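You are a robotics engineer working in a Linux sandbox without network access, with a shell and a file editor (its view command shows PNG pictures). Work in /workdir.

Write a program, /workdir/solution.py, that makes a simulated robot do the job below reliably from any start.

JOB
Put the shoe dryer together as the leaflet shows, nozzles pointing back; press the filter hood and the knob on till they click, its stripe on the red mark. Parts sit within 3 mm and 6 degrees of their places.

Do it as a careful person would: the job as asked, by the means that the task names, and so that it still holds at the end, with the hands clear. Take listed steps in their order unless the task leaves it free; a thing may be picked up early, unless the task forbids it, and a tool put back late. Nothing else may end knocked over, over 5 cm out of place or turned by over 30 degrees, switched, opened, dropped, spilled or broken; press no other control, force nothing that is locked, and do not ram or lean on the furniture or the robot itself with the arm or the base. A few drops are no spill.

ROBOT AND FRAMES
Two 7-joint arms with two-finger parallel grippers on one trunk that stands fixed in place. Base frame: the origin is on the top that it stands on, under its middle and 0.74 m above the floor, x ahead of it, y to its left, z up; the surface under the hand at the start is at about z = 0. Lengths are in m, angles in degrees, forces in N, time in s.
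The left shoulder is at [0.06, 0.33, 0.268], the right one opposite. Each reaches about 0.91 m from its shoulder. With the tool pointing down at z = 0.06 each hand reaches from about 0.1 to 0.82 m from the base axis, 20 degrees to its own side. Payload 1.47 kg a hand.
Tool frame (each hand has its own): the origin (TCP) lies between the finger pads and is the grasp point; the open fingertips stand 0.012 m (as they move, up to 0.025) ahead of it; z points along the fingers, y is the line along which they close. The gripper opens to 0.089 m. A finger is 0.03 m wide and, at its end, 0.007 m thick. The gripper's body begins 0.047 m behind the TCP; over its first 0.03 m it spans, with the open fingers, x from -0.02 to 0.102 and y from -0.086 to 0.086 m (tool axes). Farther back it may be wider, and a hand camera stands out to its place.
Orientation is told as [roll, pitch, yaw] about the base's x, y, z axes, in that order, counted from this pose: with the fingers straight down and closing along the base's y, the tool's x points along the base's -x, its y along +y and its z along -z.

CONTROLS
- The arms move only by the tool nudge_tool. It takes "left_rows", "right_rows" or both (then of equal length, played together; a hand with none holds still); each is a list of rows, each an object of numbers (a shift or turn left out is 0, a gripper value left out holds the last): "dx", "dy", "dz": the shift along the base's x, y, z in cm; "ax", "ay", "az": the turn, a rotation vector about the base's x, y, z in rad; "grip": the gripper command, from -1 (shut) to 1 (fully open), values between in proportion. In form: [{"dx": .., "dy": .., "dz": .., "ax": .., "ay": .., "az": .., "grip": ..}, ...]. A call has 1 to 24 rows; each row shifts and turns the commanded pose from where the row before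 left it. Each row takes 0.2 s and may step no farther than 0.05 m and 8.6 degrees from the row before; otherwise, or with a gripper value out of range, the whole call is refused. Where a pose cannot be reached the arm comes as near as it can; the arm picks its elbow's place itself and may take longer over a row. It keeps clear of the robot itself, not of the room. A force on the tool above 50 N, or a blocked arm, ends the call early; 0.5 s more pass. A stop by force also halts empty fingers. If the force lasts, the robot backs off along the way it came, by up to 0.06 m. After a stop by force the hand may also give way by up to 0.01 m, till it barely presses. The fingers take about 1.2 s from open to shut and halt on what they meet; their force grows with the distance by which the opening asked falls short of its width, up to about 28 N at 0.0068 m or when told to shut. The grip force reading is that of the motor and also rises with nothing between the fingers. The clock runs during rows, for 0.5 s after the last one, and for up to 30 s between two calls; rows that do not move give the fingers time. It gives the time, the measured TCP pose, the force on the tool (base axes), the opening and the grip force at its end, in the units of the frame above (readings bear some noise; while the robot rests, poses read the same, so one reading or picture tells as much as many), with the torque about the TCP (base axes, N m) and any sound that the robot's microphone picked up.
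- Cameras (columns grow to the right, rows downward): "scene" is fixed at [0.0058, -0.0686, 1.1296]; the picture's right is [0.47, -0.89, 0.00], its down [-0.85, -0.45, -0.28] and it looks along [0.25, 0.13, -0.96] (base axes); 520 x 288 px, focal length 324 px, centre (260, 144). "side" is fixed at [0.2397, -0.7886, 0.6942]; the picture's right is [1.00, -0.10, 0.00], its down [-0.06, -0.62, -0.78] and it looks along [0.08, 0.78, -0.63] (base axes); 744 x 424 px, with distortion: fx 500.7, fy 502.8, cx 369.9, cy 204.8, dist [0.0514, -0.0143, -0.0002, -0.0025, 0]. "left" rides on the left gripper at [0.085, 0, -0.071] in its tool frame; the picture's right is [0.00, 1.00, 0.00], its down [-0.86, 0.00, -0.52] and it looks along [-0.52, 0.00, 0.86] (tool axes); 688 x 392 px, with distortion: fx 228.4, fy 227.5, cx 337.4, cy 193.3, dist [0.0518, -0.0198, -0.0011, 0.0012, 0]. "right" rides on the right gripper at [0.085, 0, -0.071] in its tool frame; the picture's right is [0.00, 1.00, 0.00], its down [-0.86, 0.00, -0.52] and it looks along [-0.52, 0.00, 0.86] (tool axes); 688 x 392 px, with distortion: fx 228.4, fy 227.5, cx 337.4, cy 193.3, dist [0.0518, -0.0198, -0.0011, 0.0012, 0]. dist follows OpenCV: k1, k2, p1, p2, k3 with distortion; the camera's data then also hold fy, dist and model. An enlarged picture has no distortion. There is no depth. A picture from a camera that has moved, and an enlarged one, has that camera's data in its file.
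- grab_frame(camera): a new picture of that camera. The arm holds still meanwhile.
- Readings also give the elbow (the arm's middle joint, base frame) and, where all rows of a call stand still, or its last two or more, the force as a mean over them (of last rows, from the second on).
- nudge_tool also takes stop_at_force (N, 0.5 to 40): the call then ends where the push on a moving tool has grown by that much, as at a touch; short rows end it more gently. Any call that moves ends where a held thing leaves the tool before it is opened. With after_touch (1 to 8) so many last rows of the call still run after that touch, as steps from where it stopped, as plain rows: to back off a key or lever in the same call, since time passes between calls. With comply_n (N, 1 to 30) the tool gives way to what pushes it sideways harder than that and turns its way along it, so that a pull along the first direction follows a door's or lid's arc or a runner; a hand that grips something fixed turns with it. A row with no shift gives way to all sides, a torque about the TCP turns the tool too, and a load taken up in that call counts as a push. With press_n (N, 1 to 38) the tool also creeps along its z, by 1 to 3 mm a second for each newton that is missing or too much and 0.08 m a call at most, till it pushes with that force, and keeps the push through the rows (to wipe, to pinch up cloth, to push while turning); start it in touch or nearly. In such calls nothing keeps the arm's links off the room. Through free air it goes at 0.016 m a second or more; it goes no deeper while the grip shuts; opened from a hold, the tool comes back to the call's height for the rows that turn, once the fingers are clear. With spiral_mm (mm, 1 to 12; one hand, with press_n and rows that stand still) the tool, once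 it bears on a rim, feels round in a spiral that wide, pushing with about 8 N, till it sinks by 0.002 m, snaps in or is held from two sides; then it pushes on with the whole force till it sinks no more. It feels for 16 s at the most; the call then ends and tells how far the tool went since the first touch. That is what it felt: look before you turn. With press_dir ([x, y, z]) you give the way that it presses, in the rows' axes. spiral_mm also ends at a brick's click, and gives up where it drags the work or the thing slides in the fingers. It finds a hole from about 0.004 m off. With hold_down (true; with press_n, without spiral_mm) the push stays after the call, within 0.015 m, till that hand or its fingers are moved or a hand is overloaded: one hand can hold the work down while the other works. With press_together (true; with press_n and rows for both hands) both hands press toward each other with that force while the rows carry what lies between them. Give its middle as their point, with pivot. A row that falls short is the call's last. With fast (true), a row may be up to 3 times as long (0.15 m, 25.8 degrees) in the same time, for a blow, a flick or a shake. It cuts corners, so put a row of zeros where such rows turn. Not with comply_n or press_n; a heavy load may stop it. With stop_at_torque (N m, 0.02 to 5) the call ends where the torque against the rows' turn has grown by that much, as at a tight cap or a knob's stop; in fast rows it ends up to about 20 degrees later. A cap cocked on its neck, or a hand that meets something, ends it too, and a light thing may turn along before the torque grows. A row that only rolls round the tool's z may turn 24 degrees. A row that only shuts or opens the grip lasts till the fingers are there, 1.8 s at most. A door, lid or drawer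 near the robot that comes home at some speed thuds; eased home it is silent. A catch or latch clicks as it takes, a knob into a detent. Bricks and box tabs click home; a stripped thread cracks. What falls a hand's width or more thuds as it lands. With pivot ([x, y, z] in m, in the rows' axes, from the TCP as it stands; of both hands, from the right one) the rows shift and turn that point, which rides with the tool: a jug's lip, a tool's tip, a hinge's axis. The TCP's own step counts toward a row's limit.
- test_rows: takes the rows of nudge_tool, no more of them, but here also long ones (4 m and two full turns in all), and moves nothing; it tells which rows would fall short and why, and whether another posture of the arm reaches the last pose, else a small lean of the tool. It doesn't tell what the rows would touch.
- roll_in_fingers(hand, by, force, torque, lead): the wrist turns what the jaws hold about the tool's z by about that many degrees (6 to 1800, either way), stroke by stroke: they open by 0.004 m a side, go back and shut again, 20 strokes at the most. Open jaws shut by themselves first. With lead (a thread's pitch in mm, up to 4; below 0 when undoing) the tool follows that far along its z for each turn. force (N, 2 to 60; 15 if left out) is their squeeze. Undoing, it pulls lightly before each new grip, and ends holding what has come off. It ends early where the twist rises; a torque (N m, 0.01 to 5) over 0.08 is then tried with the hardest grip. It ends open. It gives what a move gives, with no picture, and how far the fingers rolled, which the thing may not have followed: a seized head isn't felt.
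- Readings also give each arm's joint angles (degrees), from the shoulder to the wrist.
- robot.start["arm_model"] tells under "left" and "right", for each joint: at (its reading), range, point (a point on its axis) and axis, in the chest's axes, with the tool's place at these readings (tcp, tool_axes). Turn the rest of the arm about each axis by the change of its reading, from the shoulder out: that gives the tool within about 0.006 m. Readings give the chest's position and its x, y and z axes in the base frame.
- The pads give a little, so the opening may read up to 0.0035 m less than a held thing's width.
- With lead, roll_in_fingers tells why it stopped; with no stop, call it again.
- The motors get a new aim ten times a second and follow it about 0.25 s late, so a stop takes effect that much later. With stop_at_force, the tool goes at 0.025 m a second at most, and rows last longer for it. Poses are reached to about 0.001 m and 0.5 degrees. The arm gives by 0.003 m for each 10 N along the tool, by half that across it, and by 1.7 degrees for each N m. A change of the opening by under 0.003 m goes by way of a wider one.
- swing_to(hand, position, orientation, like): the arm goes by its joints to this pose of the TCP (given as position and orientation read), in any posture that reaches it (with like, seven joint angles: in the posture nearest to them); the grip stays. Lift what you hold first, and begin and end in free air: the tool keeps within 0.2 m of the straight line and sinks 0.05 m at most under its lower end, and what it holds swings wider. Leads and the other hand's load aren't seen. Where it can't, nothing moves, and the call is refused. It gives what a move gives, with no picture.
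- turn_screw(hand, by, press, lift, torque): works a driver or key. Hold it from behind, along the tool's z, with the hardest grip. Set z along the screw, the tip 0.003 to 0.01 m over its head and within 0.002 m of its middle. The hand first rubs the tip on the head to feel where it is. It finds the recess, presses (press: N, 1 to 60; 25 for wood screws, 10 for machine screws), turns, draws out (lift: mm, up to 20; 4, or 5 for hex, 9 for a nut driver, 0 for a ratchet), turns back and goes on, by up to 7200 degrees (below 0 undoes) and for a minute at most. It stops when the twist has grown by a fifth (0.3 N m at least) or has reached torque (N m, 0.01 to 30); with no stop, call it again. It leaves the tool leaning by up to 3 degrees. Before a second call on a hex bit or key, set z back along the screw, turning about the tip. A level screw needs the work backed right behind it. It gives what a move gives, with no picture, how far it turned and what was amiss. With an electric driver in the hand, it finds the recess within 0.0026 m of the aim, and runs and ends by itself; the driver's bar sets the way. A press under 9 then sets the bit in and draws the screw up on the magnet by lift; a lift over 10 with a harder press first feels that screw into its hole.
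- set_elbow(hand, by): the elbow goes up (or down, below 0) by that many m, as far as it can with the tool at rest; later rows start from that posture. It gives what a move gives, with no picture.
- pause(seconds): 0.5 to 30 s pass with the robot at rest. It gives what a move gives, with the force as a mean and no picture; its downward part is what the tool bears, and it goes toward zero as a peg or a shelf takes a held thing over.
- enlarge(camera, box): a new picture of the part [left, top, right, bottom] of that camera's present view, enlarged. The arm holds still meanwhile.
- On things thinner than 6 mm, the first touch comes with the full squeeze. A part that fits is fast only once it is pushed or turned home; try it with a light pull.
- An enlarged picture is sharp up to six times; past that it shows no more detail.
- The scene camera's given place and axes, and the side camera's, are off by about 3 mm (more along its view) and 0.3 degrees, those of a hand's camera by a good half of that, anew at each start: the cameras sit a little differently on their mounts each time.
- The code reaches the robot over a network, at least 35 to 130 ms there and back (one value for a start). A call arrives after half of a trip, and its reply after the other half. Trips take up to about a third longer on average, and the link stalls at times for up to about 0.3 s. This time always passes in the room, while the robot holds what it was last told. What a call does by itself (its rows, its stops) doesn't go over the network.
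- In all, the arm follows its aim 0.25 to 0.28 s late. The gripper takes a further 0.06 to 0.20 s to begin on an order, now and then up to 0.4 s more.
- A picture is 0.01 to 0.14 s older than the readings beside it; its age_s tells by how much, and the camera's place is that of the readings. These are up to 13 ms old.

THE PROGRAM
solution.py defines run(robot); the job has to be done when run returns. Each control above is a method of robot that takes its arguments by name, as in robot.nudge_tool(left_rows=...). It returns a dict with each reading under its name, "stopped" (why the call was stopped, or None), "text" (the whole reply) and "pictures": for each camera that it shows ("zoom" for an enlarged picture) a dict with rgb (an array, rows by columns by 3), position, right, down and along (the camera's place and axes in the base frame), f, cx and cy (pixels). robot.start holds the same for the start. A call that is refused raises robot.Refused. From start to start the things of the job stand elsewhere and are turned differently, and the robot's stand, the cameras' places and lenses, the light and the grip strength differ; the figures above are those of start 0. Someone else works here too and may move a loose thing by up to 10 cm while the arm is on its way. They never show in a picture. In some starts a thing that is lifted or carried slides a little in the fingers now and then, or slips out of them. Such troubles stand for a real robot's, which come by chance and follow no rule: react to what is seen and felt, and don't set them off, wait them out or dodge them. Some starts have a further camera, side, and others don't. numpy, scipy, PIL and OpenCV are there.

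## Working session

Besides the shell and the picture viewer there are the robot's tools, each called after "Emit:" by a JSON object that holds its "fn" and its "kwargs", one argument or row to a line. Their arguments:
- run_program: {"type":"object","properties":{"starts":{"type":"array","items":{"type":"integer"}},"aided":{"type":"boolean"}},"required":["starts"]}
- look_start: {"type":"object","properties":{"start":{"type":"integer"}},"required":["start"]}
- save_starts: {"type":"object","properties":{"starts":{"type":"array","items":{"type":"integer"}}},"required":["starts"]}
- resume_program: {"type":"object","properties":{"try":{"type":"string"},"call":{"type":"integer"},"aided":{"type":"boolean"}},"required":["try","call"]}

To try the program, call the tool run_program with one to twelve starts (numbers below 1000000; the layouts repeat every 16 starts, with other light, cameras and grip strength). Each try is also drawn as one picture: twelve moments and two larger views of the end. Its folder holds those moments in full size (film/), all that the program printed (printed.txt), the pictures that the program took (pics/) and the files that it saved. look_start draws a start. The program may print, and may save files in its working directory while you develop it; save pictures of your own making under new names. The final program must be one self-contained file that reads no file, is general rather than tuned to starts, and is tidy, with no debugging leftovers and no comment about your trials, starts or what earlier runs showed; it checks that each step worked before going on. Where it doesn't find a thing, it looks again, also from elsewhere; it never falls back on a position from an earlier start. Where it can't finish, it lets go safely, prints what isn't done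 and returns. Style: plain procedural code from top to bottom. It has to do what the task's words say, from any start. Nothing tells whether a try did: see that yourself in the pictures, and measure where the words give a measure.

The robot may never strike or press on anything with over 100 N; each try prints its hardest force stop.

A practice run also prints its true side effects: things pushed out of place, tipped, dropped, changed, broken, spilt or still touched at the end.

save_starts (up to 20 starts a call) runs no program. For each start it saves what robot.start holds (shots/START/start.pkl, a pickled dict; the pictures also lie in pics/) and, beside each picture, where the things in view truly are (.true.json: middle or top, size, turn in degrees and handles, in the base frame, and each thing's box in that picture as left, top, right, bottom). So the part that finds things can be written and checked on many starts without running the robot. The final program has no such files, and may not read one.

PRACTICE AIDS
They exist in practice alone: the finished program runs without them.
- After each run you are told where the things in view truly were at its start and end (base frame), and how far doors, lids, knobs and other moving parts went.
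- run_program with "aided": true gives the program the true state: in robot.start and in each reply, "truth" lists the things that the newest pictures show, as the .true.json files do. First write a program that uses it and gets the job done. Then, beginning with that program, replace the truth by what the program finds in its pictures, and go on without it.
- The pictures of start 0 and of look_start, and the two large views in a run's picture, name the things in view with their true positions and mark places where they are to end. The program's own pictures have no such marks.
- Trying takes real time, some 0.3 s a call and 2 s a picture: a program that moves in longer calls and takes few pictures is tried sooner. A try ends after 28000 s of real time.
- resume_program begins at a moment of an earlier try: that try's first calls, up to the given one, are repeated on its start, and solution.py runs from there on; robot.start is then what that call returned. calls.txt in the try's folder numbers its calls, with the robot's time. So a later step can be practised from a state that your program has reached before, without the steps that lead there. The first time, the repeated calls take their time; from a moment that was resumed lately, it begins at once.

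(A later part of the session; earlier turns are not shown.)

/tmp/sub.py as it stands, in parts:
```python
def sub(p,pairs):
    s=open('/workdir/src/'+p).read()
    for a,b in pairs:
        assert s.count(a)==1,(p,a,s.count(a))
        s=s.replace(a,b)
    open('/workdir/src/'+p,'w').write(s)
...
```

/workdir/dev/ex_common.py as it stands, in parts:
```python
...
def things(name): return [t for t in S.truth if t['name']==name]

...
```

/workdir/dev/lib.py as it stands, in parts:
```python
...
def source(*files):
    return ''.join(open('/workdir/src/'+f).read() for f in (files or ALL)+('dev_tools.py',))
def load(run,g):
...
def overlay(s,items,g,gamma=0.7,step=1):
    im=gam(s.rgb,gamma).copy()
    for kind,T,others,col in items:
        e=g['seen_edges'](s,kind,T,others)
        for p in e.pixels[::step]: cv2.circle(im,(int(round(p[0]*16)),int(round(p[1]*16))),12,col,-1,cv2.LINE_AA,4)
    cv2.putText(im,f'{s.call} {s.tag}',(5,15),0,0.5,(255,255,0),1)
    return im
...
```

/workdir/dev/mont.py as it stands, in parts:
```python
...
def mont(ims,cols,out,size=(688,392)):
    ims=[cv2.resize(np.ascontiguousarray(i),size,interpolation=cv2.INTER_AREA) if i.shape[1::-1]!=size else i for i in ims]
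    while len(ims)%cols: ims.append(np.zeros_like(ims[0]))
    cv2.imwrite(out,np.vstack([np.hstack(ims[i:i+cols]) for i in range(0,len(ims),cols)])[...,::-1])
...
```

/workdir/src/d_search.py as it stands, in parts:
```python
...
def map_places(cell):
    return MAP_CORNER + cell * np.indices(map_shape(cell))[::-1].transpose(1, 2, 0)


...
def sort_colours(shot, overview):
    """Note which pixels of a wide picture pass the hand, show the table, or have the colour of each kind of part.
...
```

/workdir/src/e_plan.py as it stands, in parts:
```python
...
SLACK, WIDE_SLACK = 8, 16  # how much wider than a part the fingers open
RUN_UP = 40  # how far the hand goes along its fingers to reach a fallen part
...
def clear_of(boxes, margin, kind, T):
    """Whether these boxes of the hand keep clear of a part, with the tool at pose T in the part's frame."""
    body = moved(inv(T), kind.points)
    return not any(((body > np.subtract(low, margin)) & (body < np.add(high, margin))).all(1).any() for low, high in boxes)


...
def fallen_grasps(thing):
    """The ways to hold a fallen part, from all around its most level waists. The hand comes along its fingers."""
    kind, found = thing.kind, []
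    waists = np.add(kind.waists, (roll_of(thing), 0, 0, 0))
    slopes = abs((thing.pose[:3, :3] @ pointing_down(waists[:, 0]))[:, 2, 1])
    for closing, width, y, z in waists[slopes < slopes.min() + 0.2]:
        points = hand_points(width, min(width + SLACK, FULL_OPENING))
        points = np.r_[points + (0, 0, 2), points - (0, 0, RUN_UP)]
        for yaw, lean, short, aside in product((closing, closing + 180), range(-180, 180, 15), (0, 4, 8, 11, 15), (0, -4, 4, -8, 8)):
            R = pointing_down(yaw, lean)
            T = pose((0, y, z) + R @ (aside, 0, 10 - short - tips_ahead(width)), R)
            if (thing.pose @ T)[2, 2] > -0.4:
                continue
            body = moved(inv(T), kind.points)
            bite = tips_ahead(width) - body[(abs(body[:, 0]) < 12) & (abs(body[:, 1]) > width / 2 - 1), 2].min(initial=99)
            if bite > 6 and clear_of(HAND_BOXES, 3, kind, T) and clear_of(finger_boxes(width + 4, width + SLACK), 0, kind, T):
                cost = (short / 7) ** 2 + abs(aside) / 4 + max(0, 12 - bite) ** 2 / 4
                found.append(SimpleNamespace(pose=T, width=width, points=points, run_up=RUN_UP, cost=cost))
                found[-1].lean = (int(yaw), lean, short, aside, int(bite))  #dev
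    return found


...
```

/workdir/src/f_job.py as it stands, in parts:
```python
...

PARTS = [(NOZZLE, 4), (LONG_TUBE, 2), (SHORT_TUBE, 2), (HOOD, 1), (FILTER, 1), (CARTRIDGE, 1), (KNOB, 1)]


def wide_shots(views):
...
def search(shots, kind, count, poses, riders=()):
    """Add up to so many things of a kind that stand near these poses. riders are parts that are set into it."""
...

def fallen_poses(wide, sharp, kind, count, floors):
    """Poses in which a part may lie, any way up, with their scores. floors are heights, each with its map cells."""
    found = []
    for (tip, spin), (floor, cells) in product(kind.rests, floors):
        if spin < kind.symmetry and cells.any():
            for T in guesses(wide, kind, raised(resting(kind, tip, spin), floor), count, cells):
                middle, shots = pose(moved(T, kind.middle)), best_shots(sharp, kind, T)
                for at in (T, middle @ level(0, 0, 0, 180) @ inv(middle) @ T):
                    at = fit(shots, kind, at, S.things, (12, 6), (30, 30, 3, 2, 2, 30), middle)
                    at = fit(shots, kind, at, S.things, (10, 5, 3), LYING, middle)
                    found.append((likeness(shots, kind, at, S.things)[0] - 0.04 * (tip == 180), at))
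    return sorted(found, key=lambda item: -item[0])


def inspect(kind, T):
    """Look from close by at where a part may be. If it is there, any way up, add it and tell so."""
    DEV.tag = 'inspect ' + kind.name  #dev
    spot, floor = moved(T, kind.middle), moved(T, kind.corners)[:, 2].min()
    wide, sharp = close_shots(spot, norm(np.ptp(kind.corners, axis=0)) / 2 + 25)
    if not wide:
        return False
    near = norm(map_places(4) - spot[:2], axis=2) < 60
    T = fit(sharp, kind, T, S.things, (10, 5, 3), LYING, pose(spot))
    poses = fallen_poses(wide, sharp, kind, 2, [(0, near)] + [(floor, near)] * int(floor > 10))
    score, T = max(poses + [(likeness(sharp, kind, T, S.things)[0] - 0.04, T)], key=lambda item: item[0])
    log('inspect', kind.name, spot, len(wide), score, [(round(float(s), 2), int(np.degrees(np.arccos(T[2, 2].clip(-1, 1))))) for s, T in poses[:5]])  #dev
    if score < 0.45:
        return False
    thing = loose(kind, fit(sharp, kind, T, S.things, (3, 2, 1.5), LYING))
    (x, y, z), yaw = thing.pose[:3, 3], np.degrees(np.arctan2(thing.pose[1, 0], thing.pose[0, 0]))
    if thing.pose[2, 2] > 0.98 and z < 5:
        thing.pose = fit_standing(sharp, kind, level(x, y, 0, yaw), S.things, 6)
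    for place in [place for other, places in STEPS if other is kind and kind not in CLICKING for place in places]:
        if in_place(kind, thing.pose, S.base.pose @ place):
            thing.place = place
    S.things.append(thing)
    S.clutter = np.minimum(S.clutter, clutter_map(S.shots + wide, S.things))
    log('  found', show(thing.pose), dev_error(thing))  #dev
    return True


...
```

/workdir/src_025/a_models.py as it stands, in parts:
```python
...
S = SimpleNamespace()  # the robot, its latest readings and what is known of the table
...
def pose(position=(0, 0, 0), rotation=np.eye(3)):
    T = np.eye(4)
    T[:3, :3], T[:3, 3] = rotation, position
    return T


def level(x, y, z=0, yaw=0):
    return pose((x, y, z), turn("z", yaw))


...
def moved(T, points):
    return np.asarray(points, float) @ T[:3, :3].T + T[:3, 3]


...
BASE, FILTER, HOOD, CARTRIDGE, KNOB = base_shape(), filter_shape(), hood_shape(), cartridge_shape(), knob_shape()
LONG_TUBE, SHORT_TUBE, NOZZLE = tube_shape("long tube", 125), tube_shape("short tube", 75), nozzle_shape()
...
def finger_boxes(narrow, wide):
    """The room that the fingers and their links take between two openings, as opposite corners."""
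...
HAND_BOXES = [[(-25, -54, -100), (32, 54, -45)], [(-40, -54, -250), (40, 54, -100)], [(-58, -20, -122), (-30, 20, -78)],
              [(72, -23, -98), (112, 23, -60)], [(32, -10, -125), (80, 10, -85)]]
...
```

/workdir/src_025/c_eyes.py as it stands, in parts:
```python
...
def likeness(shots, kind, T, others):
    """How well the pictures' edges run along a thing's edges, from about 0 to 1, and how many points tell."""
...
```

```bash
cd /workdir; cp -r src src_029; cat src/dev_tools.py; ls dev; cat dev/t_seek.py; cat dev/t_right3.py; cat dev/sub.py
```

```text
import pickle, time, warnings
warnings.filterwarnings('ignore', 'Gimbal')
np.set_printoptions(precision=1, suppress=True, linewidth=220)
DEV = SimpleNamespace(shots=[], calls=0, tag='', notes=[], truth=None, file=None, first=None)
def log(*a):
    if not hasattr(S, 'robot'): return
    if DEV.file is None: DEV.file = open('log.txt', 'w', buffering=1)
    a = [round(float(v), 2) if isinstance(v, (float, np.floating)) else v for v in a]
    print('[%d %.0fs]' % (DEV.calls, S.readings['t']), *a, file=DEV.file)
def dev_call(name, arguments, reply):
    DEV.calls += 1
    if DEV.calls > LIMIT: raise DevStop()
    if reply.get('truth'):
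        DEV.truth = reply['truth']; DEV.notes.append((DEV.calls, DEV.tag, DEV.truth))
    extra = [l for l in reply['text'].split('\n') if not any(l.startswith(k) for k in ('t:', 'left_', 'right_', 'chest', 'head', 'left joints', 'right joints', 'stops so far'))]
    text = ' | '.join(extra).replace("the force on the tool changed by as much as was asked; the commanded pose now lies on the row's line, as far along as the tool got", 'touch')
    if name not in ('enlarge', 'test_rows') and (extra or reply['stopped']): log('  ', name, text[:260])
def dev_shot(shot):
    shot.tag = DEV.tag; shot.call = DEV.calls; shot.index = len(DEV.shots); shot.truth = DEV.truth
    keep = {k: v for k, v in vars(shot).items() if k not in ('smooth', 'fingers', 'rgb')}
    keep['jpg'] = cv2.imencode('.jpg', shot.rgb[..., ::-1], [cv2.IMWRITE_JPEG_QUALITY, 97, cv2.IMWRITE_JPEG_SAMPLING_FACTOR, cv2.IMWRITE_JPEG_SAMPLING_FACTOR_444])[1]
    keep['things'] = [dict(kind=t.kind.name, pose=t.pose, place=t.place, held=getattr(t, "held", None), hand=t.hand) for t in getattr(S, 'things', [])]
    DEV.shots.append(keep)
def dev_save():
    pickle.dump(dict(shots=DEV.shots, notes=DEV.notes, truth=S.robot.start.get('truth'), mount=getattr(S, 'mount', None), wall=getattr(S, 'wall', None),
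                     clutter=S.clutter.astype(np.int16) if hasattr(S, 'clutter') else None), open('shots.pkl', 'wb'))
def show(T):
    return np.r_[T[:3, 3], Rotation.from_matrix(T[:3, :3]).as_euler('xyz', degrees=True)].round(2)
NAMES = {'base': 'shoe dryer base', 'short tube': 'short air tube', 'long tube': 'long air tube', 'nozzle': 'shoe nozzle', 'filter': 'air filter', 'cartridge': 'scent cartridge', 'filter hood': 'filter hood', 'knob': 'timer knob'}
def dev_error(thing, T=None):
    if not DEV.truth: return ''
    T = thing.pose if T is None else T
    pts = moved(T, thing.kind.corners); m = moved(T, thing.kind.middle)
    ts = [t for t in (DEV.truth['things'] if isinstance(DEV.truth, dict) else DEV.truth) if t['name'] == NAMES[thing.kind.name]]
    if not ts: return 'E?'
    t = min(ts, key=lambda t: norm(1000 * np.array(t['centre']) - m)); sym = thing.kind.symmetry
    return 'E(%d %d %d|%d%s)' % (*(m - 1000 * np.array(t['centre'])).round(), round((show(T)[5] - t['yaw'] + sym / 2) % sym - sym / 2), ' tilt%d' % t['tilt'] if t['tilt'] else '')
def dev_state(hand, T):
    d, w = apart(T, tool(hand))
    return 'off', d.round(1), 'F', S.readings[hand + '_contact_force'], S.readings[hand + '_torque'], round(opening(hand), 1)
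def dev_sag(hand, q):
    P = np.array([arm_at(hand, x)[2][:3, 3] for x in np.linspace(joints(hand), q, 20)]); d = P[-1] - P[0]
    t = ((P - P[0]) @ d / (d @ d + 1e-9)).clip(0, 1)
    return 'sag %d dev %d' % (min(P[0, 2], P[-1, 2]) - P[:, 2].min(), norm(P - P[0] - t[:, None] * d, axis=1).max())
def dev_final():
    if S.robot.start.get('truth') is None or not hasattr(S, 'base'): return
    command('grab_frame', camera='scene')

SLIP, NOCLICK, PUSH = 0.0, False, False
def dev_noclick(thing, place, goal):
    if not NOCLICK or thing.kind not in CLICKING: return False
    T = goal @ inv(thing.held); glide(thing.hand, raised(T, thing.kind.entry + 8), touch=6); glide(thing.hand, raised(T, 4), 2, touch=3)
    thing.place, thing.pose = place, goal; let_go(thing); thing.clicked = S.clicked; log('NOCLICK', S.clicked, dev_error(thing)); return True
def dev_push(thing):
    if not PUSH or getattr(DEV, 'pushed', 0) >= getattr(DEV, 'slips', 0): return False
    DEV.pushed = DEV.slips
    if not sweeps(thing): log('no sweep'); return False
    log('FORCED PUSH', thing.kind.name, middle_of(thing)); push_free(thing); return True
def dev_slip(thing):
    """open the fingers on the way to the base"""
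    if not hasattr(DEV, 'rng'): DEV.rng = np.random.default_rng(int(S.robot.start['pictures']['scene']['rgb'].sum())); DEV.slips = 0
    p = SLIP * (1 if thing.kind in (NOZZLE, LONG_TUBE, SHORT_TUBE, CARTRIDGE) else 0.7)
    if DEV.rng.random() > p or DEV.slips >= 3: return
    DEV.slips += 1; hand = thing.hand
    to = (S.base.pose[:3, 3] - thing.pose[:3, 3]) * (1, 1, 0)
    d = unit(to) * 3.0; n = int(np.clip(norm(to) * DEV.rng.uniform(0.0, 0.75) / 30, 1, 8))
    T = tool(hand); pts = np.r_[hand_points(opening(hand), opening(hand) + 20)[::3], moved(thing.held, thing.kind.points[::5])]
    hm = np.maximum(ground(but(thing), (24,))[0], S.clutter)
    up = max(max(depths_in(hm, moved(T, pts) + d * 10 * i).max() for i in range(n + 3)) + 35, DEV.rng.uniform(40, 90))
    if up > 200: return
    glide(hand, raised(T, up)); row = dict(dx=float(d[0]), dy=float(d[1]))
    command('nudge_tool', **{hand + '_rows': [row] * (n - 1) + [dict(row, grip=float(min(1, 2 * (opening(hand) + 20) / FULL_OPENING - 1)))] + [row] * 1})
    rise(hand, tool(hand)[2, 3] + 30); set_opening(hand, 0); log('INJECTED SLIP', thing.kind.name, up, n); still_held(thing)
LIMIT, PRELOAD = 2600, None
class DevStop(BaseException): pass
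def dev_preload():
    if not PRELOAD: return
    kinds = {k.name: k for k in [BASE] + [k for k, _ in PARTS]}
    S.things = [loose(kinds[n], np.array(T)) for n, T, p in PRELOAD['things']]; S.base = S.things[0]
    for t, (n, T, p) in zip(S.things, PRELOAD['things']):
        t.place = None if p is None else np.array(p); t.clicked = p is not None and t.kind in CLICKING
    S.mount = {h: np.array(m) for h, m in PRELOAD['mount'].items()}; S.uncalibrated = []
    S.first_shots = [SimpleNamespace(hand=h, tool=np.array(T), f=f, centre=np.array(c), rgb=np.ascontiguousarray(cv2.imdecode(np.frombuffer(__import__('base64').b64decode(j), np.uint8), 1)[..., ::-1])) for h, T, f, c, j in PRELOAD.get('first', [])]
dev_run = run
def run(robot):
    if PRELOAD:
        robot.start['pictures'] = {c: robot.grab_frame(camera=c)['pictures'][c] for c in ('left', 'right', 'scene')}
    try:
        dev_run(robot); dev_final()
    except DevStop:
        print('stopped by the dev limit')
    finally:
        dev_save()
base_par.pkl
base_par2.pkl
base_par4.pkl
ev.py
ex1.py
ex2.py
ex3.py
ex4.py
ex_common.py
fall_23.pkl
fall_25.pkl
g_base.py
g_base2.py
g_base3.py
g_base4.py
g_base5.py
g_noz.py
g_noz0.py
g_parts.py
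geo.py
geo0.py
ik.py
lg.sh
lib.py
mont.py
noz_par.pkl
pre.py
sm.sh
sub.py
t_branch.py
t_cal.py
t_close.py
t_clut.py
t_clut2.py
t_cost.py
t_fall.py
t_fing.py
t_flip.py
t_held.py
t_knob.py
t_loop.py
t_loop2.py
t_map.py
t_mount.py
t_mount2.py
t_notes.py
t_placed.py
t_plan.py
t_plan2.py
t_pose.py
t_post.py
t_push.py
t_push2.py
t_reach.py
t_right.py
t_right2.py
t_right3.py
t_search.py
t_seek.py
t_sweep.py
t_v.py
v.py
v1.py
from lib import *
exec(source())
def log(*a): pass
d=load('026_start47',globals())
sv=[s for s in d['shots'] if s.tag=='survey']; print([s.call for s in sv])
shots=[sort_colours(s,True) for s in sv if 440<s.call<495]
old=[sort_colours(s,True) for s in sv if s.call<60]
S.things=next(s for s in d['shots'] if s.call>495).things; S.base=S.things[0]
deck, cells = height_map([S.base])[::2, ::2] > 0, open_cells(but(S.base))
t0=time.time()
poses = fallen_poses(shots, shots, LONG_TUBE, 5, [(0, cells & ~deck), (DECK + 10, cells & deck)])
print(time.time()-t0,[(round(float(s),2),*moved(T,LONG_TUBE.middle).round().astype(int).tolist()) for s,T in poses[:25]])
for spin in (0,90):
  for yaw in (92,272):
    T=level(671,-107,0,yaw)@resting(LONG_TUBE,90,spin); sh=best_shots(shots,LONG_TUBE,T); T=fit(sh,LONG_TUBE,T,S.things,(6,3),(30,30,3,2,2,30),pose(moved(T,LONG_TUBE.middle)))
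    print(spin,yaw,likeness(sh,LONG_TUBE,T,S.things),moved(T,LONG_TUBE.middle))
ims=[gam(s.rgb) for s in shots[-2:]]+[np.dstack([np.uint8(255*s.hues['long tube'])]*3) for s in shots[-2:]]
mont(ims,2,'/workdir/pics/m.png')
ch=changes(shots,old); print(len(ch))
poses = fallen_poses(ch, shots, LONG_TUBE, 3, [(0, cells & ~deck), (DECK + 10, cells & deck)])
print(time.time()-t0,[(round(float(s),2),*moved(T,LONG_TUBE.middle).round().astype(int).tolist()) for s,T in poses[:25]])
ims=[np.dstack([np.uint8(255*s.hues[k]) for k in ('long tube','nozzle','filter')]) for s in ch[::2]]
mont(ims,2,'/workdir/pics/m.png',(516,294))
from t_cost import *
def story(t):
    out=[]
    for n in range(4):
        t0=time.time(); ms=sorted(righting_moves(t),key=lambda m:m.cost)
        if not ms: out.append('NONE %ds'%(time.time()-t0)); break
        m=ms[0]; tl=lambda T:int(round(np.degrees(np.arccos(np.clip(T[2,2],-1,1)))))
        out.append('%s%.0f %s lean %d>%d tilt>%d %ds'%(m.hand[0],m.cost,str(m.grasp.lean).replace(' ',''),180-tl(t.pose@m.grasp.pose),180-tl(m.to@m.grasp.pose),tl(m.to),time.time()-t0))
        t.pose=m.to
        if m.to[2,2]>0.99: break
    return ' | '.join(out)
if __name__=='__main__':
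    setup('022_start41'); base=S.base
    for name,tip,spin in [('knob',90,8),('knob',180,0),('cartridge',90,14),('cartridge',180,0),('nozzle',136,0),('nozzle',159,0),('nozzle',90,90),('nozzle',-60,0),('nozzle',30,0),('filter',180,0),('filter',90,0),('filter hood',180,0),('filter hood',90,90),('short tube',90,0),('long tube',90,90),('short tube',180,0)][int(sys.argv[1])::2]:
        k=KINDS[name]; t=loose(k,level(400,320,0,-50)@resting(k,tip,spin)); S.things=[base,t]
        print(name,tip,spin,story(t),flush=True)
def sub(p,pairs):
    s=open('/workdir/src/'+p).read()
    for a,b in pairs:
        assert s.count(a)==1,(p,a,s.count(a))
        s=s.replace(a,b)
    open('/workdir/src/'+p,'w').write(s)
def between(p,a,b,new):
    s=open('/workdir/src/'+p).read()
    i=s.index(a); j=s.index(b,i) if b else len(s)
    open('/workdir/src/'+p,'w').write(s[:i]+new+s[j:])
```

```bash
cd /workdir; ls runs; ls runs/029* | head -30; python dev/ev.py 029 | head -120; nproc
```

```text
002_start0
003_start0
004_start0
005_start2
006_start2
007_start4
008_start4
009_start16
009_start17
009_start18
009_start19
009_start20
009_start21
009_start22
009_start23
010_start4
011_start4
012_start0
012_start2
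012_start3
012_start4
013_start4
014_start0
014_start1
014_start2
014_start3
014_start5
014_start6
015_start10
015_start11
015_start7
015_start8
015_start9
016_start23
016_start25
016_start27
017_start12
017_start13
018_start12
019_start12
019_start13
019_start14
020_start12
020_start13
020_start15
020_start27
020_start8
021_start32
021_start33
021_start34
021_start35
021_start36
021_start37
022_start36
022_start38
022_start39
022_start40
022_start41
022_start42
022_start43
022_start44
023_start45
023_start46
023_start47
023_start48
023_start49
024_start47
025_start47
026_start47
027_start46
028_start47
029_start24
029_start26
029_start28
029_start29
runs/029_start24:
calls.txt
film
film.png
log.txt
pics
printed.txt
shots.pkl
solution.py

runs/029_start26:
calls.txt
film
film.png
log.txt
pics
printed.txt
shots.pkl
solution.py

runs/029_start28:
calls.txt
film
film.png
log.txt
pics
printed.txt
shots.pkl
solution.py

### 029_start24 [1500 2899s] c
   filter left      [95 185s] look -7.82 [-4.5 5.4] 0.0 770 roomy True E(83 1 0|-2)
   filter left      [95 185s] TROUBLE the filter is not where it was seen
   filter left      [108 207s] travel left h 401 stops 1 hit 600 [ 68. -16. 17. 104. -11. 112. 141.]
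   filter left      [111 211s] travel left h 401 stops 1 hit 100 [-20. -40. -5. 119. -3. 101. -24.]
   filter left      [123 230s] travel right h 400 stops 1 hit 800 [ 68. -17. 17. 105. -11. 111. 141.]
   filter left      [126 235s] travel right h 400 stops 1 hit 100 [-20. -40. -5. 119. -3. 101. -24.]
   filter left      [153 290s] travel left h 176 stops 1 hit 1000 [106. -56. 12. 166. 1. 78. -48.]
   filter left      [169 311s] travel left h 440 stops 2 hit 400 [ 76. -41. 7. 114. -2. 126. -18.]
   filter left      [184 347s] nudge_tool heard: thud
   filter left      [186 351s] TROUBLE the filter slipped from the fingers
   filter left      [199 372s] travel left h 401 stops 1 hit 600 [ 68. -16. 17. 104. -11. 112. 141.]
   filter left      [202 376s] travel left h 401 stops 1 hit 100 [-20. -40. -5. 119. -3. 101. -24.]
   filter left      [214 395s] travel right h 400 stops 1 hit 800 [ 68. -17. 17. 105. -11. 111. 141.]
   filter left      [217 400s] travel right h 400 stops 1 hit 100 [-20. -40. -5. 119. -3. 101. -24.]
   filter left      [251 465s] travel left h 307 stops 1 hit 1100 [ 85. -51. -8. 142. 1. 108. -159.]
   filter left      [260 486s] travel left h 440 stops 1 hit 400 [ 72. -40. 7. 113. -2. 125. -21.]
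   filter left      [271 518s] travel left h 159 stops 1 hit 100 [ 14. -4. 21. 132. 13. 70. 27.]
   filter hood left [320 612s] top press 20 True off [ 0.7 -0.6 0.2] F [-0.4, 0.9, 2.1] [0.01, 0.04, 0.01] 0.0
   knob right       [383 715s] NOCLICK False E(0 -1 -1|3)
   knob right       [391 731s] top press 20 True off [-0.6 0.7 0.4] F [-0.2, 0.0, 0.3] [-0.03, -0.04, -0.01] 0.0
   long tube right  [398 742s] travel right h 213 stops 1 hit 100 [ 81. -47. 2. 160. 5. 57. -15.]
   long tube right  [409 760s] travel right h 336 stops 1 hit 200 [ 38. 12. 5. 83. 6. 92. -135.]
   long tube right  [410 761s] nudge_tool stopped in row 3 (right hand): the held thing left the tool; the commanded pose is now the measured one
   long tube right  [410 761s] travel right h 420 stops 1 hit 200 [ 35. 18. 11. 61. 4. 108. -132.]
   long tube right  [414 776s] TROUBLE the long tube slipped from the fingers
   long tube right  [427 796s] travel left h 401 stops 1 hit 400 [ 68. -16. 17. 104. -11. 112. 141.]
   long tube right  [430 801s] travel left h 401 stops 1 hit 100 [-20. -40. -5. 119. -3. 101. -24.]
   long tube right  [442 821s] travel right h 400 stops 1 hit 800 [ 68. -17. 17. 105. -11. 111. 141.]
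   long tube right  [445 825s] travel right h 400 stops 1 hit 100 [-20. -40. -5. 119. -3. 101. -24.]
   long tube right  [482 900s] found [308.2 163.2 16.7 62. -89.3 28.6] E(-189 -152 -53|81)
   long tube right  [482 900s] TROUBLE there is no way to the long tube
   long tube right  [495 940s] travel left h 401 stops 1 hit 500 [ 68. -16. 17. 104. -11. 112. 141.]
   long tube right  [498 944s] travel left h 401 stops 1 hit 100 [-20. -40. -5. 119. -3. 101. -24.]
   long tube right  [510 964s] travel right h 400 stops 1 hit 800 [ 68. -17. 17. 105. -11. 111. 141.]
   long tube right  [513 968s] travel right h 400 stops 1 hit 100 [-20. -40. -5. 119. -3. 101. -24.]
   long tube right  [568 1078s] travel right h 349 stops 1 hit 1000 [ 76. -63. 8. 144. 3. 87. -159.]
   long tube right  [622 1175s] MISSING [('long tube', 1)]
   long tube left   [754 1408s] TROUBLE no loose long tube is to be seen
   long tube left   [767 1429s] travel left h 401 stops 1 hit 600 [ 68. -16. 17. 104. -11. 112. 141.]
   long tube left   [770 1434s] travel left h 401 stops 1 hit 100 [-20. -40. -5. 119. -3. 101. -24.]
   long tube left   [782 1453s] travel right h 400 stops 1 hit 800 [ 68. -17. 17. 105. -11. 111. 141.]
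   long tube left   [785 1457s] travel right h 400 stops 1 hit 100 [-20. -40. -5. 119. -3. 101. -24.]
   long tube left   [812 1519s] swing refused sag 0 dev 50 [ 51. -24. 7. 145. 14. 66. 51.] [ 31. -97. 43. 166. 49. 96. 162.]
   long tube left   [824 1544s] found [185.7 -69.4 15.8 18.8 -89.4 -39. ] E(0 -1 -1|-19 tilt90)
   long tube left   [851 1612s] travel right h 297 stops 1 hit 1000 [ 67. -59. 8. 149. 7. 84. -9.]
   long tube left   [857 1625s] found [ 156. -182.4 17.7 -119.5 -89.7 98.5] E(0 0 0|-61 tilt90)
   long tube right  [859 1625s] ==== long tube right cost 14.13 lean (180, -60, 4, 0, 20) width 48 final False [ 156. -182.4] [ 474. -332. 0. 0. 0. 90.]
   long tube right  [860 1634s] travel right h 311 stops 1 hit 2400 [ 95. -44. 17. 140. -12. 101. 126.]
   long tube right  [865 1651s] look 0.02 [-0.1 -0.1] 0.68 315 roomy True E(0 -1 0|-61 tilt90)
   long tube right  [871 1660s] closed 47.9 21.7 [ 0. -0. 1.9 -0.1 0. 0. ] 0.59 E(-2 0 0|27 tilt90)
   long tube right  [872 1662s] travel right h 406 stops 1 hit 1200 [103. 1. -72. 102. -51. 108. -63.]
   long tube right  [877 1684s] held 0.6 0.67 0.59 SLID [-0.8 -0. 0.8 -0. -0.4 0. ] 47.9 E(0 0 1|0)
   long tube right  [885 1700s] travel right h 239 stops 1 hit 1 [-2. 14. 1. 95. -0. 82. 0.]
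   short tube right [948 1803s] held 0.29 0.67 0.61 SLID [-0.2 -0. 4.5 -0. -0.1 0. ] 48.1 E(0 1 0|0)
   short tube right [961 1818s] ==== short tube right cost 13.7 lean 0 width 34 final False [487.7 65.7] [ 474. -332. 0. 0. 0. 0.]
   short tube right [1002 1906s] nudge_tool heard: thud
   short tube right [1004 1910s] TROUBLE the short tube slipped from the fingers
   short tube right [1017 1929s] travel left h 401 stops 1 hit 400 [ 68. -16. 17. 104. -11. 112. 141.]
   short tube right [1020 1933s] travel left h 401 stops 1 hit 100 [-20. -40. -5. 119. -3. 101. -24.]
   short tube right [1032 1953s] travel right h 400 stops 1 hit 800 [ 68. -17. 17. 105. -11. 111. 141.]
   short tube right [1035 1958s] travel right h 401 stops 1 hit 100 [-20. -40. -5. 119. -3. 101. -24.]
   short tube right [1108 2124s] ==== short tube right cost 45.77 lean (270, -60, 0, -4, 30) width 34 final False [ 472.5 -303.5] [ 476. -322. 0. 0. 0. 0.]
   short tube right [1128 2171s] held 0.56 0.63 0.51 SLID [-0.6 -0. -0.6 -0. -0.1 0. ] 34.2 E(0 0 0|0)
   short tube right [1178 2261s] pushed off [ 0.6 -0.1 -0.2] F [-3.3, -4.0, 7.9] [-0.15, 0.15, -0.01] 48.1
   nozzle left      [1203 2299s] nudge_tool heard: thud
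   nozzle left      [1205 2303s] TROUBLE the nozzle slipped from the fingers
   nozzle left      [1218 2324s] travel left h 401 stops 1 hit 500 [ 68. -16. 17. 104. -11. 112. 141.]
   nozzle left      [1233 2348s] travel right h 400 stops 1 hit 800 [ 68. -17. 17. 105. -11. 111. 141.]
   nozzle left      [1236 2352s] travel right h 400 stops 1 hit 100 [-20. -40. -5. 119. -3. 101. -24.]
   nozzle left      [1277 2438s] found [168.3 116.7 18.7 44.2 87.4 15.2] E(0 0 1|-31 tilt89)
   nozzle left      [1309 2523s] found [135.5 202.5 18.7 81.9 86.8 39.3] E(0 0 0|7 tilt89)
   nozzle left      [1311 2523s] ==== nozzle left cost 49.68 lean 0 width 40 final False [310.4 328. ] [418. 248. 0. 0. 0. -45.]
   nozzle right     [1339 2587s] ==== nozzle right cost 45.79 lean (180, 60, 11, 0, 13) width 53.0 final False [135.5 202.5] [316.4 278. 0. 0. 0. 30. ]
   nozzle right     [1344 2598s] look -0.06 [-0.4 0.1] 0.84 472 roomy True E(-1 0 0|7 tilt89)
   nozzle right     [1350 2608s] closed 51.6 21.7 [ 0.1 0.9 -0. -0.2 0. 0. ] 0.81 E(0 1 0|11 tilt89)
   nozzle right     [1352 2612s] swing refused sag 11 dev 12 [ 65. 0. 6. 121. 35. 48. 92.] [ 69. 9. 14. 109. -20. 50. 111.]
   nozzle right     [1358 2628s] TROUBLE the right hand didn't get to where it should
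   nozzle right     [1365 2646s] held 0.85 0.76 0.68 51.6 E(-1 1 0|74 tilt89)
   nozzle right     [1393 2690s] found [ 434. -351.1 19.1 83.7 86.7 81.4] E(0 0 1|8 tilt89)
   nozzle right     [1406 2714s] travel left h 401 stops 1 hit 500 [ 68. -16. 17. 104. -11. 112. 141.]
   nozzle right     [1421 2738s] travel right h 400 stops 1 hit 800 [ 68. -17. 17. 105. -11. 111. 141.]
   nozzle right     [1424 2742s] travel right h 401 stops 1 hit 100 [-20. -40. -5. 119. -3. 101. -24.]
   nozzle right     [1463 2820s] ==== nozzle right cost 20.16 lean 0 width 40 final False [ 328. -286.6] [ 270. -230. 0. 0. 0. -45.]
   nozzle right     [1488 2874s] ==== nozzle right cost 10.24 lean (180, 60, 8, 0, 16) width 53.0 final False [ 434. -351.1] [ 426. -297.6 0. 0. 0. 120. ]
### 029_start26 [1326 2503s]  
                    [54 87s] MISSING [('filter', 1)]
   filter hood left [170 315s] TROUBLE the filter hood slipped from the fingers
   filter hood left [183 337s] travel left h 401 stops 1 hit 700 [ 69. -17. 16. 105. -11. 112. 141.]
   filter hood left [186 341s] travel left h 401 stops 1 hit 100 [-20. -40. -5. 119. -3. 101. -24.]
   filter hood left [198 361s] travel right h 405 stops 1 hit 900 [ 68. -17. 17. 104. -11. 112. 141.]
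   filter hood left [201 366s] travel right h 405 stops 1 hit 100 [-20. -40. -5. 119. -3. 101. -24.]
   filter hood righ [247 475s] ==== filter hood right cost 108.15 lean (270, -120, 15, -8, 17) width 83 final False [445.1 134. ] [436. 349.6 26.5 90. 0. 180. ]
   filter hood righ [260 497s] closed 82.8 26.7 [ 0.2 0. 0.4 -0. 0.2 -0. ] 0.4 E(3 0 0|0 tilt90)
   filter hood righ [262 502s] swing refused sag 19 dev 24 [ 63. 25. -4. 85. -29. 72. -80.] [ 52. 51. 11. 50. 9. 54. 144.]
   filter hood righ [271 516s] held 0.43 0.47 0.44 SLID [ 0.8 -0. 0.3 0. -0.5 -0. ] 82.8 E(-1 2 0|0 tilt90)
   nozzle left      [304 568s] ==== nozzle left cost 52.69 lean 10 width 40 final False [271. 269.9] [276. 212. 0. 0. 0. -90.]
   filter hood left [329 623s] ==== filter hood left cost 42.19 lean (90, 60, 8, 4, 23) width 83 final False [437.4 348.9] [414. 336. 0. 0. 0. -60.]
   filter hood left [355 689s] travel left h 399 stops 2 hit 600 [-12. 5. 12. 82. -1. 106. 0.]
   filter hood left [393 768s] nudge_tool heard: thud
   filter hood left [395 773s] TROUBLE the filter hood slipped from the fingers
   filter hood left [408 794s] travel left h 401 stops 1 hit 700 [ 69. -17. 16. 105. -11. 112. 141.]
   filter hood left [411 799s] travel left h 401 stops 1 hit 100 [-20. -40. -5. 119. -3. 101. -24.]
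   filter hood left [423 818s] travel right h 405 stops 1 hit 900 [ 68. -17. 17. 104. -11. 112. 141.]
   filter hood left [426 823s] travel right h 405 stops 1 hit 100 [-20. -40. -5. 119. -3. 101. -24.]
   nozzle left      [469 902s] ==== nozzle left cost 14.33 lean 10 width 40 final False [275.1 210.6] [546. 394. 0. 0. 0. -45.]
   filter hood left [525 1034s] top press 20 True off [ 0.5 -0.6 0. ] F [-0.4, 0.3, 0.8] [0.01, 0.01, 0.02] 0.0
   knob right       [596 1158s] top press 20 True off [-0.3 -0.2 0.4] F [-0.6, -0.4, 1.8] [-0.03, 0.06, -0.03] 0.0
   long tube left   [619 1195s] nudge_tool heard: thud
   long tube left   [621 1199s] TROUBLE the long tube slipped from the fingers
   long tube left   [634 1220s] travel left h 401 stops 1 hit 700 [ 69. -17. 16. 105. -11. 112. 141.]
   long tube left   [637 1225s] travel left h 401 stops 1 hit 100 [-20. -40. -5. 119. -3. 101. -24.]
   long tube left   [649 1244s] travel right h 405 stops 1 hit 900 [ 68. -17. 17. 104. -11. 112. 141.]
   long tube left   [652 1249s] travel right h 406 stops 1 hit 100 [-20. -40. -5. 119. -3. 101. -24.]
   long tube left   [757 1438s] MISSING [('long tube', 1)]
   long tube left   [896 1728s] TROUBLE the long tube didn't follow the fingers
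   long tube left   [909 1752s] travel left h 401 stops 1 hit 700 [ 69. -17. 16. 105. -11. 112. 141.]
   long tube left   [912 1756s] travel left h 401 stops 1 hit 100 [-20. -40. -5. 119. -3. 101. -24.]
   long tube left   [924 1776s] travel right h 405 stops 1 hit 900 [ 68. -17. 17. 104. -11. 112. 141.]
   long tube left   [927 1780s] travel right h 405 stops 1 hit 100 [-20. -40. -5. 119. -3. 101. -24.]
2Exception ignored on flushing sys.stdout:
BrokenPipeError: [Errno 32] Broken pipe
```

```bash
cd /workdir; cat dev/lib.py; grep -n "inspect\|found" runs/029_start24/log.txt | head -40
```

```text
import sys,pickle,re,time,glob
sys.path.insert(0,'/workdir/dev')
from mont import mont
import numpy as np, cv2
from types import SimpleNamespace
ALL=('a_models.py','b_arm.py','c_eyes.py','d_search.py','e_plan.py','f_job.py')
def source(*files):
    return ''.join(open('/workdir/src/'+f).read() for f in (files or ALL)+('dev_tools.py',))
def load(run,g):
    d=pickle.load(open(glob.glob(f'/workdir/runs/{run}')[0]+'/shots.pkl','rb'))
    d['shots']=[SimpleNamespace(**s) for s in d['shots']]
    K={k.name:k for k in (g[n] for n in 'BASE FILTER HOOD CARTRIDGE KNOB LONG_TUBE SHORT_TUBE NOZZLE'.split())}
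    for s in d['shots']:
        if hasattr(s,'jpg'): s.rgb=np.ascontiguousarray(cv2.imdecode(s.jpg,1)[...,::-1])
        s.smooth={}; s.fingers=g['finger_pieces'](s.opening)
        s.things=[SimpleNamespace(**{**t,'kind':K[t['kind']]}) for t in getattr(s,'things',[])]
    S=g['S']; S.mount=d.get('mount')
    if d.get('error') and S.mount: S.mount={h:S.mount[h]@d['error'][h] for h in S.mount}
    S.wall=d.get('wall'); S.failed=[]; S.refuted=[]; S.tint={}
    if d.get('clutter') is not None: S.clutter=d['clutter'].astype(np.float32)
    return d
def gam(im,g=0.7):
    return (255*(im/255.)**g).astype(np.uint8)
def true_things(truth,g):
    K={'shoe dryer base':'BASE','short air tube':'SHORT_TUBE','long air tube':'LONG_TUBE','shoe nozzle':'NOZZLE','air filter':'FILTER','scent cartridge':'CARTRIDGE','filter hood':'HOOD','timer knob':'KNOB'}
    out=[]
    for t in truth:
        if t['name'] in K:
            k=g[K[t['name']]]; c=np.array(t['centre'])*1000
            out.append((k,g['level'](c[0],c[1],round(t['foot_top_z'][0]*1000),t['yaw'])@g['level'](0,-21 if k is g['NOZZLE'] else 0)))
    return out
def err(kind,T,TT,g):
    best=None
    for k,U in TT:
        if k is kind:
            d,w=g['apart'](U,T); a=(w[2]+kind.symmetry/2)%kind.symmetry-kind.symmetry/2
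            e=(round(float(np.hypot(*d[:2])),1),round(float(a),1))
            if best is None or e[0]<best[0]: best=e
    return best
def overlay(s,items,g,gamma=0.7,step=1):
    im=gam(s.rgb,gamma).copy()
    for kind,T,others,col in items:
        e=g['seen_edges'](s,kind,T,others)
        for p in e.pixels[::step]: cv2.circle(im,(int(round(p[0]*16)),int(round(p[1]*16))),12,col,-1,cv2.LINE_AA,4)
    cv2.putText(im,f'{s.call} {s.tag}',(5,15),0,0.5,(255,255,0),1)
    return im
def true_pose(s,thing,g):
    """truth for an upright thing"""
    ts=[t for t in (s.truth or []) if t['name']==g['NAMES'][thing.kind.name]]
    if not ts: return None,None
    m=g['moved'](thing.pose,thing.kind.middle)
    t=min(ts,key=lambda t:np.linalg.norm(1000*np.array(t['centre'])-m)); c=1000*np.array(t['centre'])
    sym=thing.kind.symmetry; y0=g['show'](thing.pose)[5]; yaw=y0+(t['yaw']-y0+sym/2)%sym-sym/2
    T=g['level'](c[0],c[1],c[2]-t['size'][2]*500,yaw)@g['level'](0,-21 if thing.kind.name=='nozzle' else 0)
    return T,t
25:[54 82s] wall 744 found 13
73:[165 302s] inspect filter [ 78.2 189.   12.8] 3 0.93 [(0.93, 0), (0.93, 0), (0.74, 178), (0.74, 178), (0.45, 0)]
74:[165 302s]   found [ 78.2 189.1   0.    0.    0.   -7.3] E(0 0 0|1)
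75:[165 302s] wall 744 found 13
115:[257 476s] inspect filter [ 90.  180.2  18.1] 3 0.93 [(0.93, 0), (0.93, 0), (0.82, 175), (0.82, 175), (0.38, 61)]
116:[257 476s]   found [ 90.  181.    0.    0.    0.  173.3] E(0 0 0|0)
117:[257 476s] wall 744 found 13
216:[482 900s] inspect long tube [319.   49.4  78.4] 3 0.45 [(0.45, 89), (0.22, 87), (0.17, 92), (0.17, 7), (0.17, 7)]
217:[482 900s]   found [308.2 163.2  16.7  62.  -89.3  28.6] E(-189 -152 -53|81)
218:[482 900s] wall 744 found 13
254:[559 1061s] inspect long tube [308.9  93.8  17.1] 3 0.33 [(0.33, 106), (0.27, 94), (0.18, 79), (0.14, 3), (0.14, 3)]
263:[582 1108s] inspect long tube [114.1 -44.9  61.3] 3 0.2 [(0.2, 104), (0.16, 77), (0.15, 89), (0.14, 91), (0.13, 92)]
272:[603 1144s] inspect long tube [ 89.1 -38.8  16.3] 3 0.17 [(0.17, 93), (0.16, 87), (0.14, 92), (0.12, 95), (0.11, 90)]
281:[622 1175s] inspect long tube [319.   49.8  78.2] 3 0.27 [(0.27, 90), (0.22, 89), (0.18, 7), (0.18, 7), (0.17, 82)]
300:[675 1277s] inspect long tube [335.7 688.6  76.6] 3 0.27 [(0.27, 0), (0.27, 0), (0.27, 179), (0.27, 179), (0.1, 94)]
307:[699 1318s] inspect long tube [572.8 153.9  19.3] 3 0.3 [(0.3, 90), (0.22, 88), (0.18, 90), (0.15, 86), (0.15, 88)]
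315:[717 1349s] inspect long tube [ 554.4 -680.9   22.3] 3 0.24 [(0.24, 89), (0.21, 81), (0.19, 94), (0.13, 81), (0.11, 72)]
320:[722 1357s] inspect long tube [ 650.4 -635.5   18.6] 1 0.4 [(0.37, 92), (0.32, 84), (0.24, 89), (0.13, 89), (0.05, 157)]
321:[722 1357s] wall 744 found 12
374:[824 1544s] inspect long tube [107.6 -41.8  34. ] 2 0.73 [(0.73, 89), (0.44, 82), (0.37, 93), (0.27, 92), (0.2, 93)]
375:[824 1544s]   found [185.7 -69.4  15.8  18.8 -89.4 -39. ] E(0 -1 -1|-19 tilt90)
376:[824 1544s] wall 744 found 13
388:[857 1625s] inspect long tube [  92.2 -149.1   16.5] 3 0.66 [(0.66, 90), (0.42, 88), (0.34, 101), (0.32, 80), (0.28, 91)]
389:[857 1625s]   found [ 156.  -182.4   17.7 -119.5  -89.7   98.5] E(0 0 0|-61 tilt90)
405:[901 1723s] inspect long tube [ 474.  -332.    69.4] 3 0.75 [(0.75, 0), (0.75, 0), (0.51, 179), (0.51, 179), (0.14, 97)]
406:[901 1723s]   found [ 473.6 -330.7    0.     0.     0.    88.4] E(0 0 -1|-2)
484:[1074 2043s] inspect short tube [ 469.5 -384.1   22.9] 3 0.72 [(0.72, 90), (0.48, 92), (0.39, 85), (0.32, 85), (0.22, 94)]
485:[1074 2043s]   found [ 471.3 -340.1   24.3   90.    -0.1   -0.8] E(0 -1 0|0 tilt90)
486:[1074 2043s] wall 744 found 13
497:[1106 2124s] inspect short tube [ 472.1 -349.2   24.3] 3 0.74 [(0.74, 90), (0.38, 84), (0.35, 88), (0.23, 91), (0.23, 168)]
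498:[1106 2124s]   found [ 472.5 -303.5   24.2   90.1   -0.4   -0.5] E(0 0 0|-1 tilt90)
514:[1152 2209s] inspect short tube [ 476.  -322.    44.4] 3 0.79 [(0.79, 0), (0.79, 0), (0.59, 179), (0.59, 179), (0.12, 104)]
515:[1152 2209s]   found [ 476.2 -321.2    0.     0.     0.     0.5] E(0 0 -1|-1)
574:[1277 2438s] inspect nozzle [214.4 114.   20.1] 3 0.57 [(0.57, 88), (0.25, 134), (0.22, 92), (0.21, 129), (0.19, 55)]
575:[1277 2438s]   found [168.3 116.7  18.7  44.2  87.4  15.2] E(0 0 1|-31 tilt89)
576:[1277 2438s] wall 744 found 13
586:[1309 2523s] inspect nozzle [176.  182.1  20.7] 3 0.8 [(0.8, 89), (0.18, 99), (0.18, 121), (0.16, 86), (0.16, 130)]
587:[1309 2523s]   found [135.5 202.5  18.7  81.9  86.8  39.3] E(0 0 0|7 tilt89)
618:[1393 2690s] inspect nozzle [ 474.  -332.    21.4] 3 0.85 [(0.85, 89), (0.33, 89), (0.25, 118), (0.24, 84), (0.23, 137)]
619:[1393 2690s]   found [ 434.  -351.1   19.1   83.7   86.7   81.4] E(0 0 1|8 tilt89)
```

```bash
cd /workdir/dev; cat > /tmp/e1.py <<'P'
from sub import *
sub('f_job.py',[
('''def fallen_poses(wide, sharp, kind, count, floors):
    """Poses in which a part may lie, any way up, with their scores. floors are heights, each with its map cells."""
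    found = []
    for (tip, spin), (floor, cells) in product(kind.rests, floors):
''','''def fallen_poses(wide, sharp, kind, count, floors, ways=None):
    """Poses in which a part may lie, any way up, with their scores. floors are heights, each with its map cells."""
    found = []
    for (tip, spin), (floor, cells) in product(ways or kind.rests, floors):
'''),
('''                    found.append((likeness(shots, kind, at, S.things)[0] - 0.04 * (tip == 180), at))
    return sorted(found, key=lambda item: -item[0])
''','''                    if not within_base(kind, at):
                        found.append((likeness(shots, kind, at, S.things)[0] - 0.04 * (tip == 180), at))
    return sorted(found, key=lambda item: -item[0])


def within_base(kind, T):
    return (BASE.pieces[0].planes @ np.r_[moved(inv(S.base.pose) @ T, kind.middle), 1]).max() < 0
'''),
('''    score, T = max(poses + [(likeness(sharp, kind, T, S.things)[0] - 0.04, T)], key=lambda item: item[0])
''','''    poses.append((0 if within_base(kind, T) else likeness(sharp, kind, T, S.things)[0] - 0.04, T))
    if max(score for score, _ in poses) < 0.6:  # it may lean on something
        poses += [(score - 0.04, at) for score, at in fallen_poses(wide, sharp, kind, 1, [(0, near)], LEANING)]
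    score, T = max(poses, key=lambda item: item[0])
'''),
('''(CARTRIDGE, 1), (KNOB, 1)]
''','''(CARTRIDGE, 1), (KNOB, 1)]
LEANING = list(product((25, 47, 68, 112, 133, 155), (0, 90)))
'''),
])
sub('e_plan.py',[
('''            if bite > 6 and clear_of(HAND_BOXES, 3, kind, T) and clear_of(finger_boxes(width + 4, width + SLACK), 0, kind, T):
''','''            descent = (pose(up * thing.pose[2, :3]) @ T @ level(0, 0, -RUN_UP) for up in (0, 15, 30, 45))
            if (bite > 6 and clear_of(HAND_BOXES, 3, kind, T) and clear_of(finger_boxes(width + 4, width + SLACK), 0, kind, T)
                    and all(clear_of(finger_boxes(width + SLACK, width + WIDE_SLACK), 2, kind, at) for at in descent)):
'''),
])
P
PYTHONPATH=. python /tmp/e1.py
cat > t_lean.py <<'P'
from lib import *
exec(source())
def log(*a): pass
d=load('029_start24',globals())
for s in d['shots']:
    if s.tag=='survey' and 415<s.call<460: sort_colours(s,True)
for lo,hi,spot in [(560,582,(114.1,-44.9,61.3)),(583,603,(89.1,-38.8,16.3)),(540,559,(308.9,93.8,17.1)),(460,482,(319,49.4,78.4)),(604,622,(319.,49.8,78.2)),(676,699,(572.8,153.9,19.3))]:
    sh=[s for s in d['shots'] if s.tag.startswith('inspect') and lo<=s.call<=hi]
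    wide=[sort_colours(s,False) for s in sh[::2]]; sharp=sh[1::2]
    S.things=sh[0].things; S.base=S.things[0]
    near = norm(map_places(4) - spot[:2], axis=2) < 60
    for ways in (None,LEANING):
        t0=time.time(); poses=fallen_poses(wide,sharp,LONG_TUBE,1 if ways else 2,[(0,near)],ways)
        print(lo,len(sh),'%.0fs'%(time.time()-t0),[(round(float(s),2),*moved(T,LONG_TUBE.middle).round().astype(int).tolist(),int(np.degrees(np.arccos(T[2,2].clip(-1,1))))) for s,T in poses[:4]])
    print([ (t['centre'],t['tilt']) for t in sh[-1].truth if t['name']=='long air tube'])
    if lo==560:
        mont([overlay(s,[(LONG_TUBE,poses[0][1],S.things,(255,0,0))],globals()) for s in sharp],3,'/workdir/pics/m.png')
P
python t_lean.py
```

```text
560 6 3s [(0.2, 122, -48, 32, 104), (0.17, 117, -45, 34, 77), (0.15, 82, -43, 25, 89), (0.15, 78, -39, 21, 91)]
560 6 7s [(0.48, 97, -37, 42, 67), (0.44, 98, -37, 42, 112), (0.26, 95, -36, 41, 63), (0.23, 97, -37, 41, 112)]
[([0.498, 0.246, 0.07], 0), ([0.098, -0.037, 0.042], 67)]
583 6 2s [(0.15, 123, -49, 38, 96), (0.14, 118, -46, 37, 81), (0.14, 116, -47, 24, 92), (0.12, 71, -39, 23, 95)]
583 6 7s [(0.55, 99, -37, 42, 67), (0.35, 106, -40, 39, 112), (0.24, 97, -37, 41, 62), (0.22, 97, -38, 39, 114)]
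[([0.498, 0.246, 0.07], 0), ([0.099, -0.037, 0.041], 68)]
540 6 2s [(0.19, 304, 134, 71, 3), (0.19, 304, 134, 71, 3), (0.16, 290, 78, 84, 175), (0.16, 290, 78, 84, 175)]
540 6 7s [(0.26, 307, 29, 75, 27), (0.23, 285, 104, 57, 130), (0.22, 340, 126, 60, 134), (0.2, 340, 129, 62, 44)]
[([0.498, 0.246, 0.07], 0), ([0.097, -0.036, 0.042], 67)]
460 6 2s [(0.16, 291, 12, 70, 174), (0.16, 291, 12, 70, 174), (0.13, 292, 4, 68, 10), (0.13, 292, 4, 68, 10)]
460 6 7s [(0.24, 288, 91, 57, 142), (0.2, 299, 106, 61, 133), (0.19, 286, 17, 62, 170), (0.18, 303, 50, 58, 137)]
[([0.498, 0.246, 0.07], 0), ([0.082, -0.031, 0.057], 49)]
604 6 2s [(0.14, 291, 11, 70, 174), (0.14, 291, 11, 70, 174), (0.12, 292, 5, 68, 10), (0.12, 292, 5, 68, 10)]
604 6 7s [(0.23, 288, 90, 57, 142), (0.21, 292, 52, 61, 122), (0.2, 297, 103, 72, 158), (0.2, 288, 14, 65, 14)]
[([0.498, 0.246, 0.07], 0), ([0.101, -0.038, 0.041], 68)]
676 6 3s [(0.33, 568, 150, 18, 89), (0.3, 568, 147, 16, 92), (0.18, 573, 159, 9, 90), (0.15, 615, 196, 15, 88)]
676 6 7s [(0.22, 577, 177, 62, 153), (0.2, 600, 202, 54, 139), (0.19, 599, 207, 47, 138), (0.18, 607, 208, 49, 43)]
[([0.498, 0.246, 0.07], 0), ([0.105, -0.039, 0.039], 70)]
```

```bash
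cd /workdir; grep -h -A1 "\] inspect " runs/02[2-9]*/log.txt | grep -v "^--" | python -c "
import sys,re
L=sys.stdin.read().split('\n'); out=[]
for i,l in enumerate(L):
    m=re.search(r'inspect (.*?) \[(.*?)\] (\d) ([\d.]+)',l)
    if m:
        e=re.search(r'E\(.*\)',L[i+1]) if 'found' in L[i+1] else None
        out.append((float(m[4]),m[1],m[3],' '.join(m[2].split()),e[0] if e else ''))
for o in sorted(out):
    if 0.3<o[0]<0.62: print(o)
print(len(out))
"
```

```text
(0.31, 'long tube', '3', '334.5 790.6 81.', '')
(0.31, 'long tube', '3', '336. 675.8 77.7', '')
(0.33, 'long tube', '3', '308.9 93.8 17.1', '')
(0.34, 'long tube', '3', '334.9 790.4 82.1', '')
(0.35, 'long tube', '3', '291.2 32.9 77.', '')
(0.37, 'filter hood', '3', '237.7 -15.1 69.2', '')
(0.4, 'long tube', '1', '650.4 -635.5 18.6', '')
(0.42, 'long tube', '3', '353.6 -30.8 67.6', '')
(0.43, 'long tube', '3', '502.9 -6. 20.4', '')
(0.45, 'long tube', '3', '319. 49.4 78.4', 'E(-189 -152 -53|81)')
(0.49, 'long tube', '3', '503.2 -52.7 22.6', 'E(0 0 -1|0 tilt90)')
(0.52, 'nozzle', '3', '108.3 -204.5 19.8', 'E(0 0 0|-16 tilt89)')
(0.57, 'nozzle', '3', '214.4 114. 20.1', 'E(0 0 1|-31 tilt89)')
(0.58, 'filter hood', '3', '455.1 126.8 28.', 'E(0 0 0|0 tilt90)')
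(0.58, 'short tube', '3', '589.6 199.3 16.6', 'E(-1 0 0|17 tilt90)')
(0.59, 'nozzle', '3', '171.5 155.8 19.5', 'E(0 0 0|-6 tilt89)')
(0.6, 'long tube', '3', '246.6 308.7 19.8', 'E(2 -1 -1|0 tilt90)')
(0.6, 'nozzle', '3', '390. -236. 21.4', 'E(0 0 1|-14 tilt89)')
(0.61, 'nozzle', '3', '267. 162. 20.6', 'E(0 -1 0|12 tilt89)')
261
```

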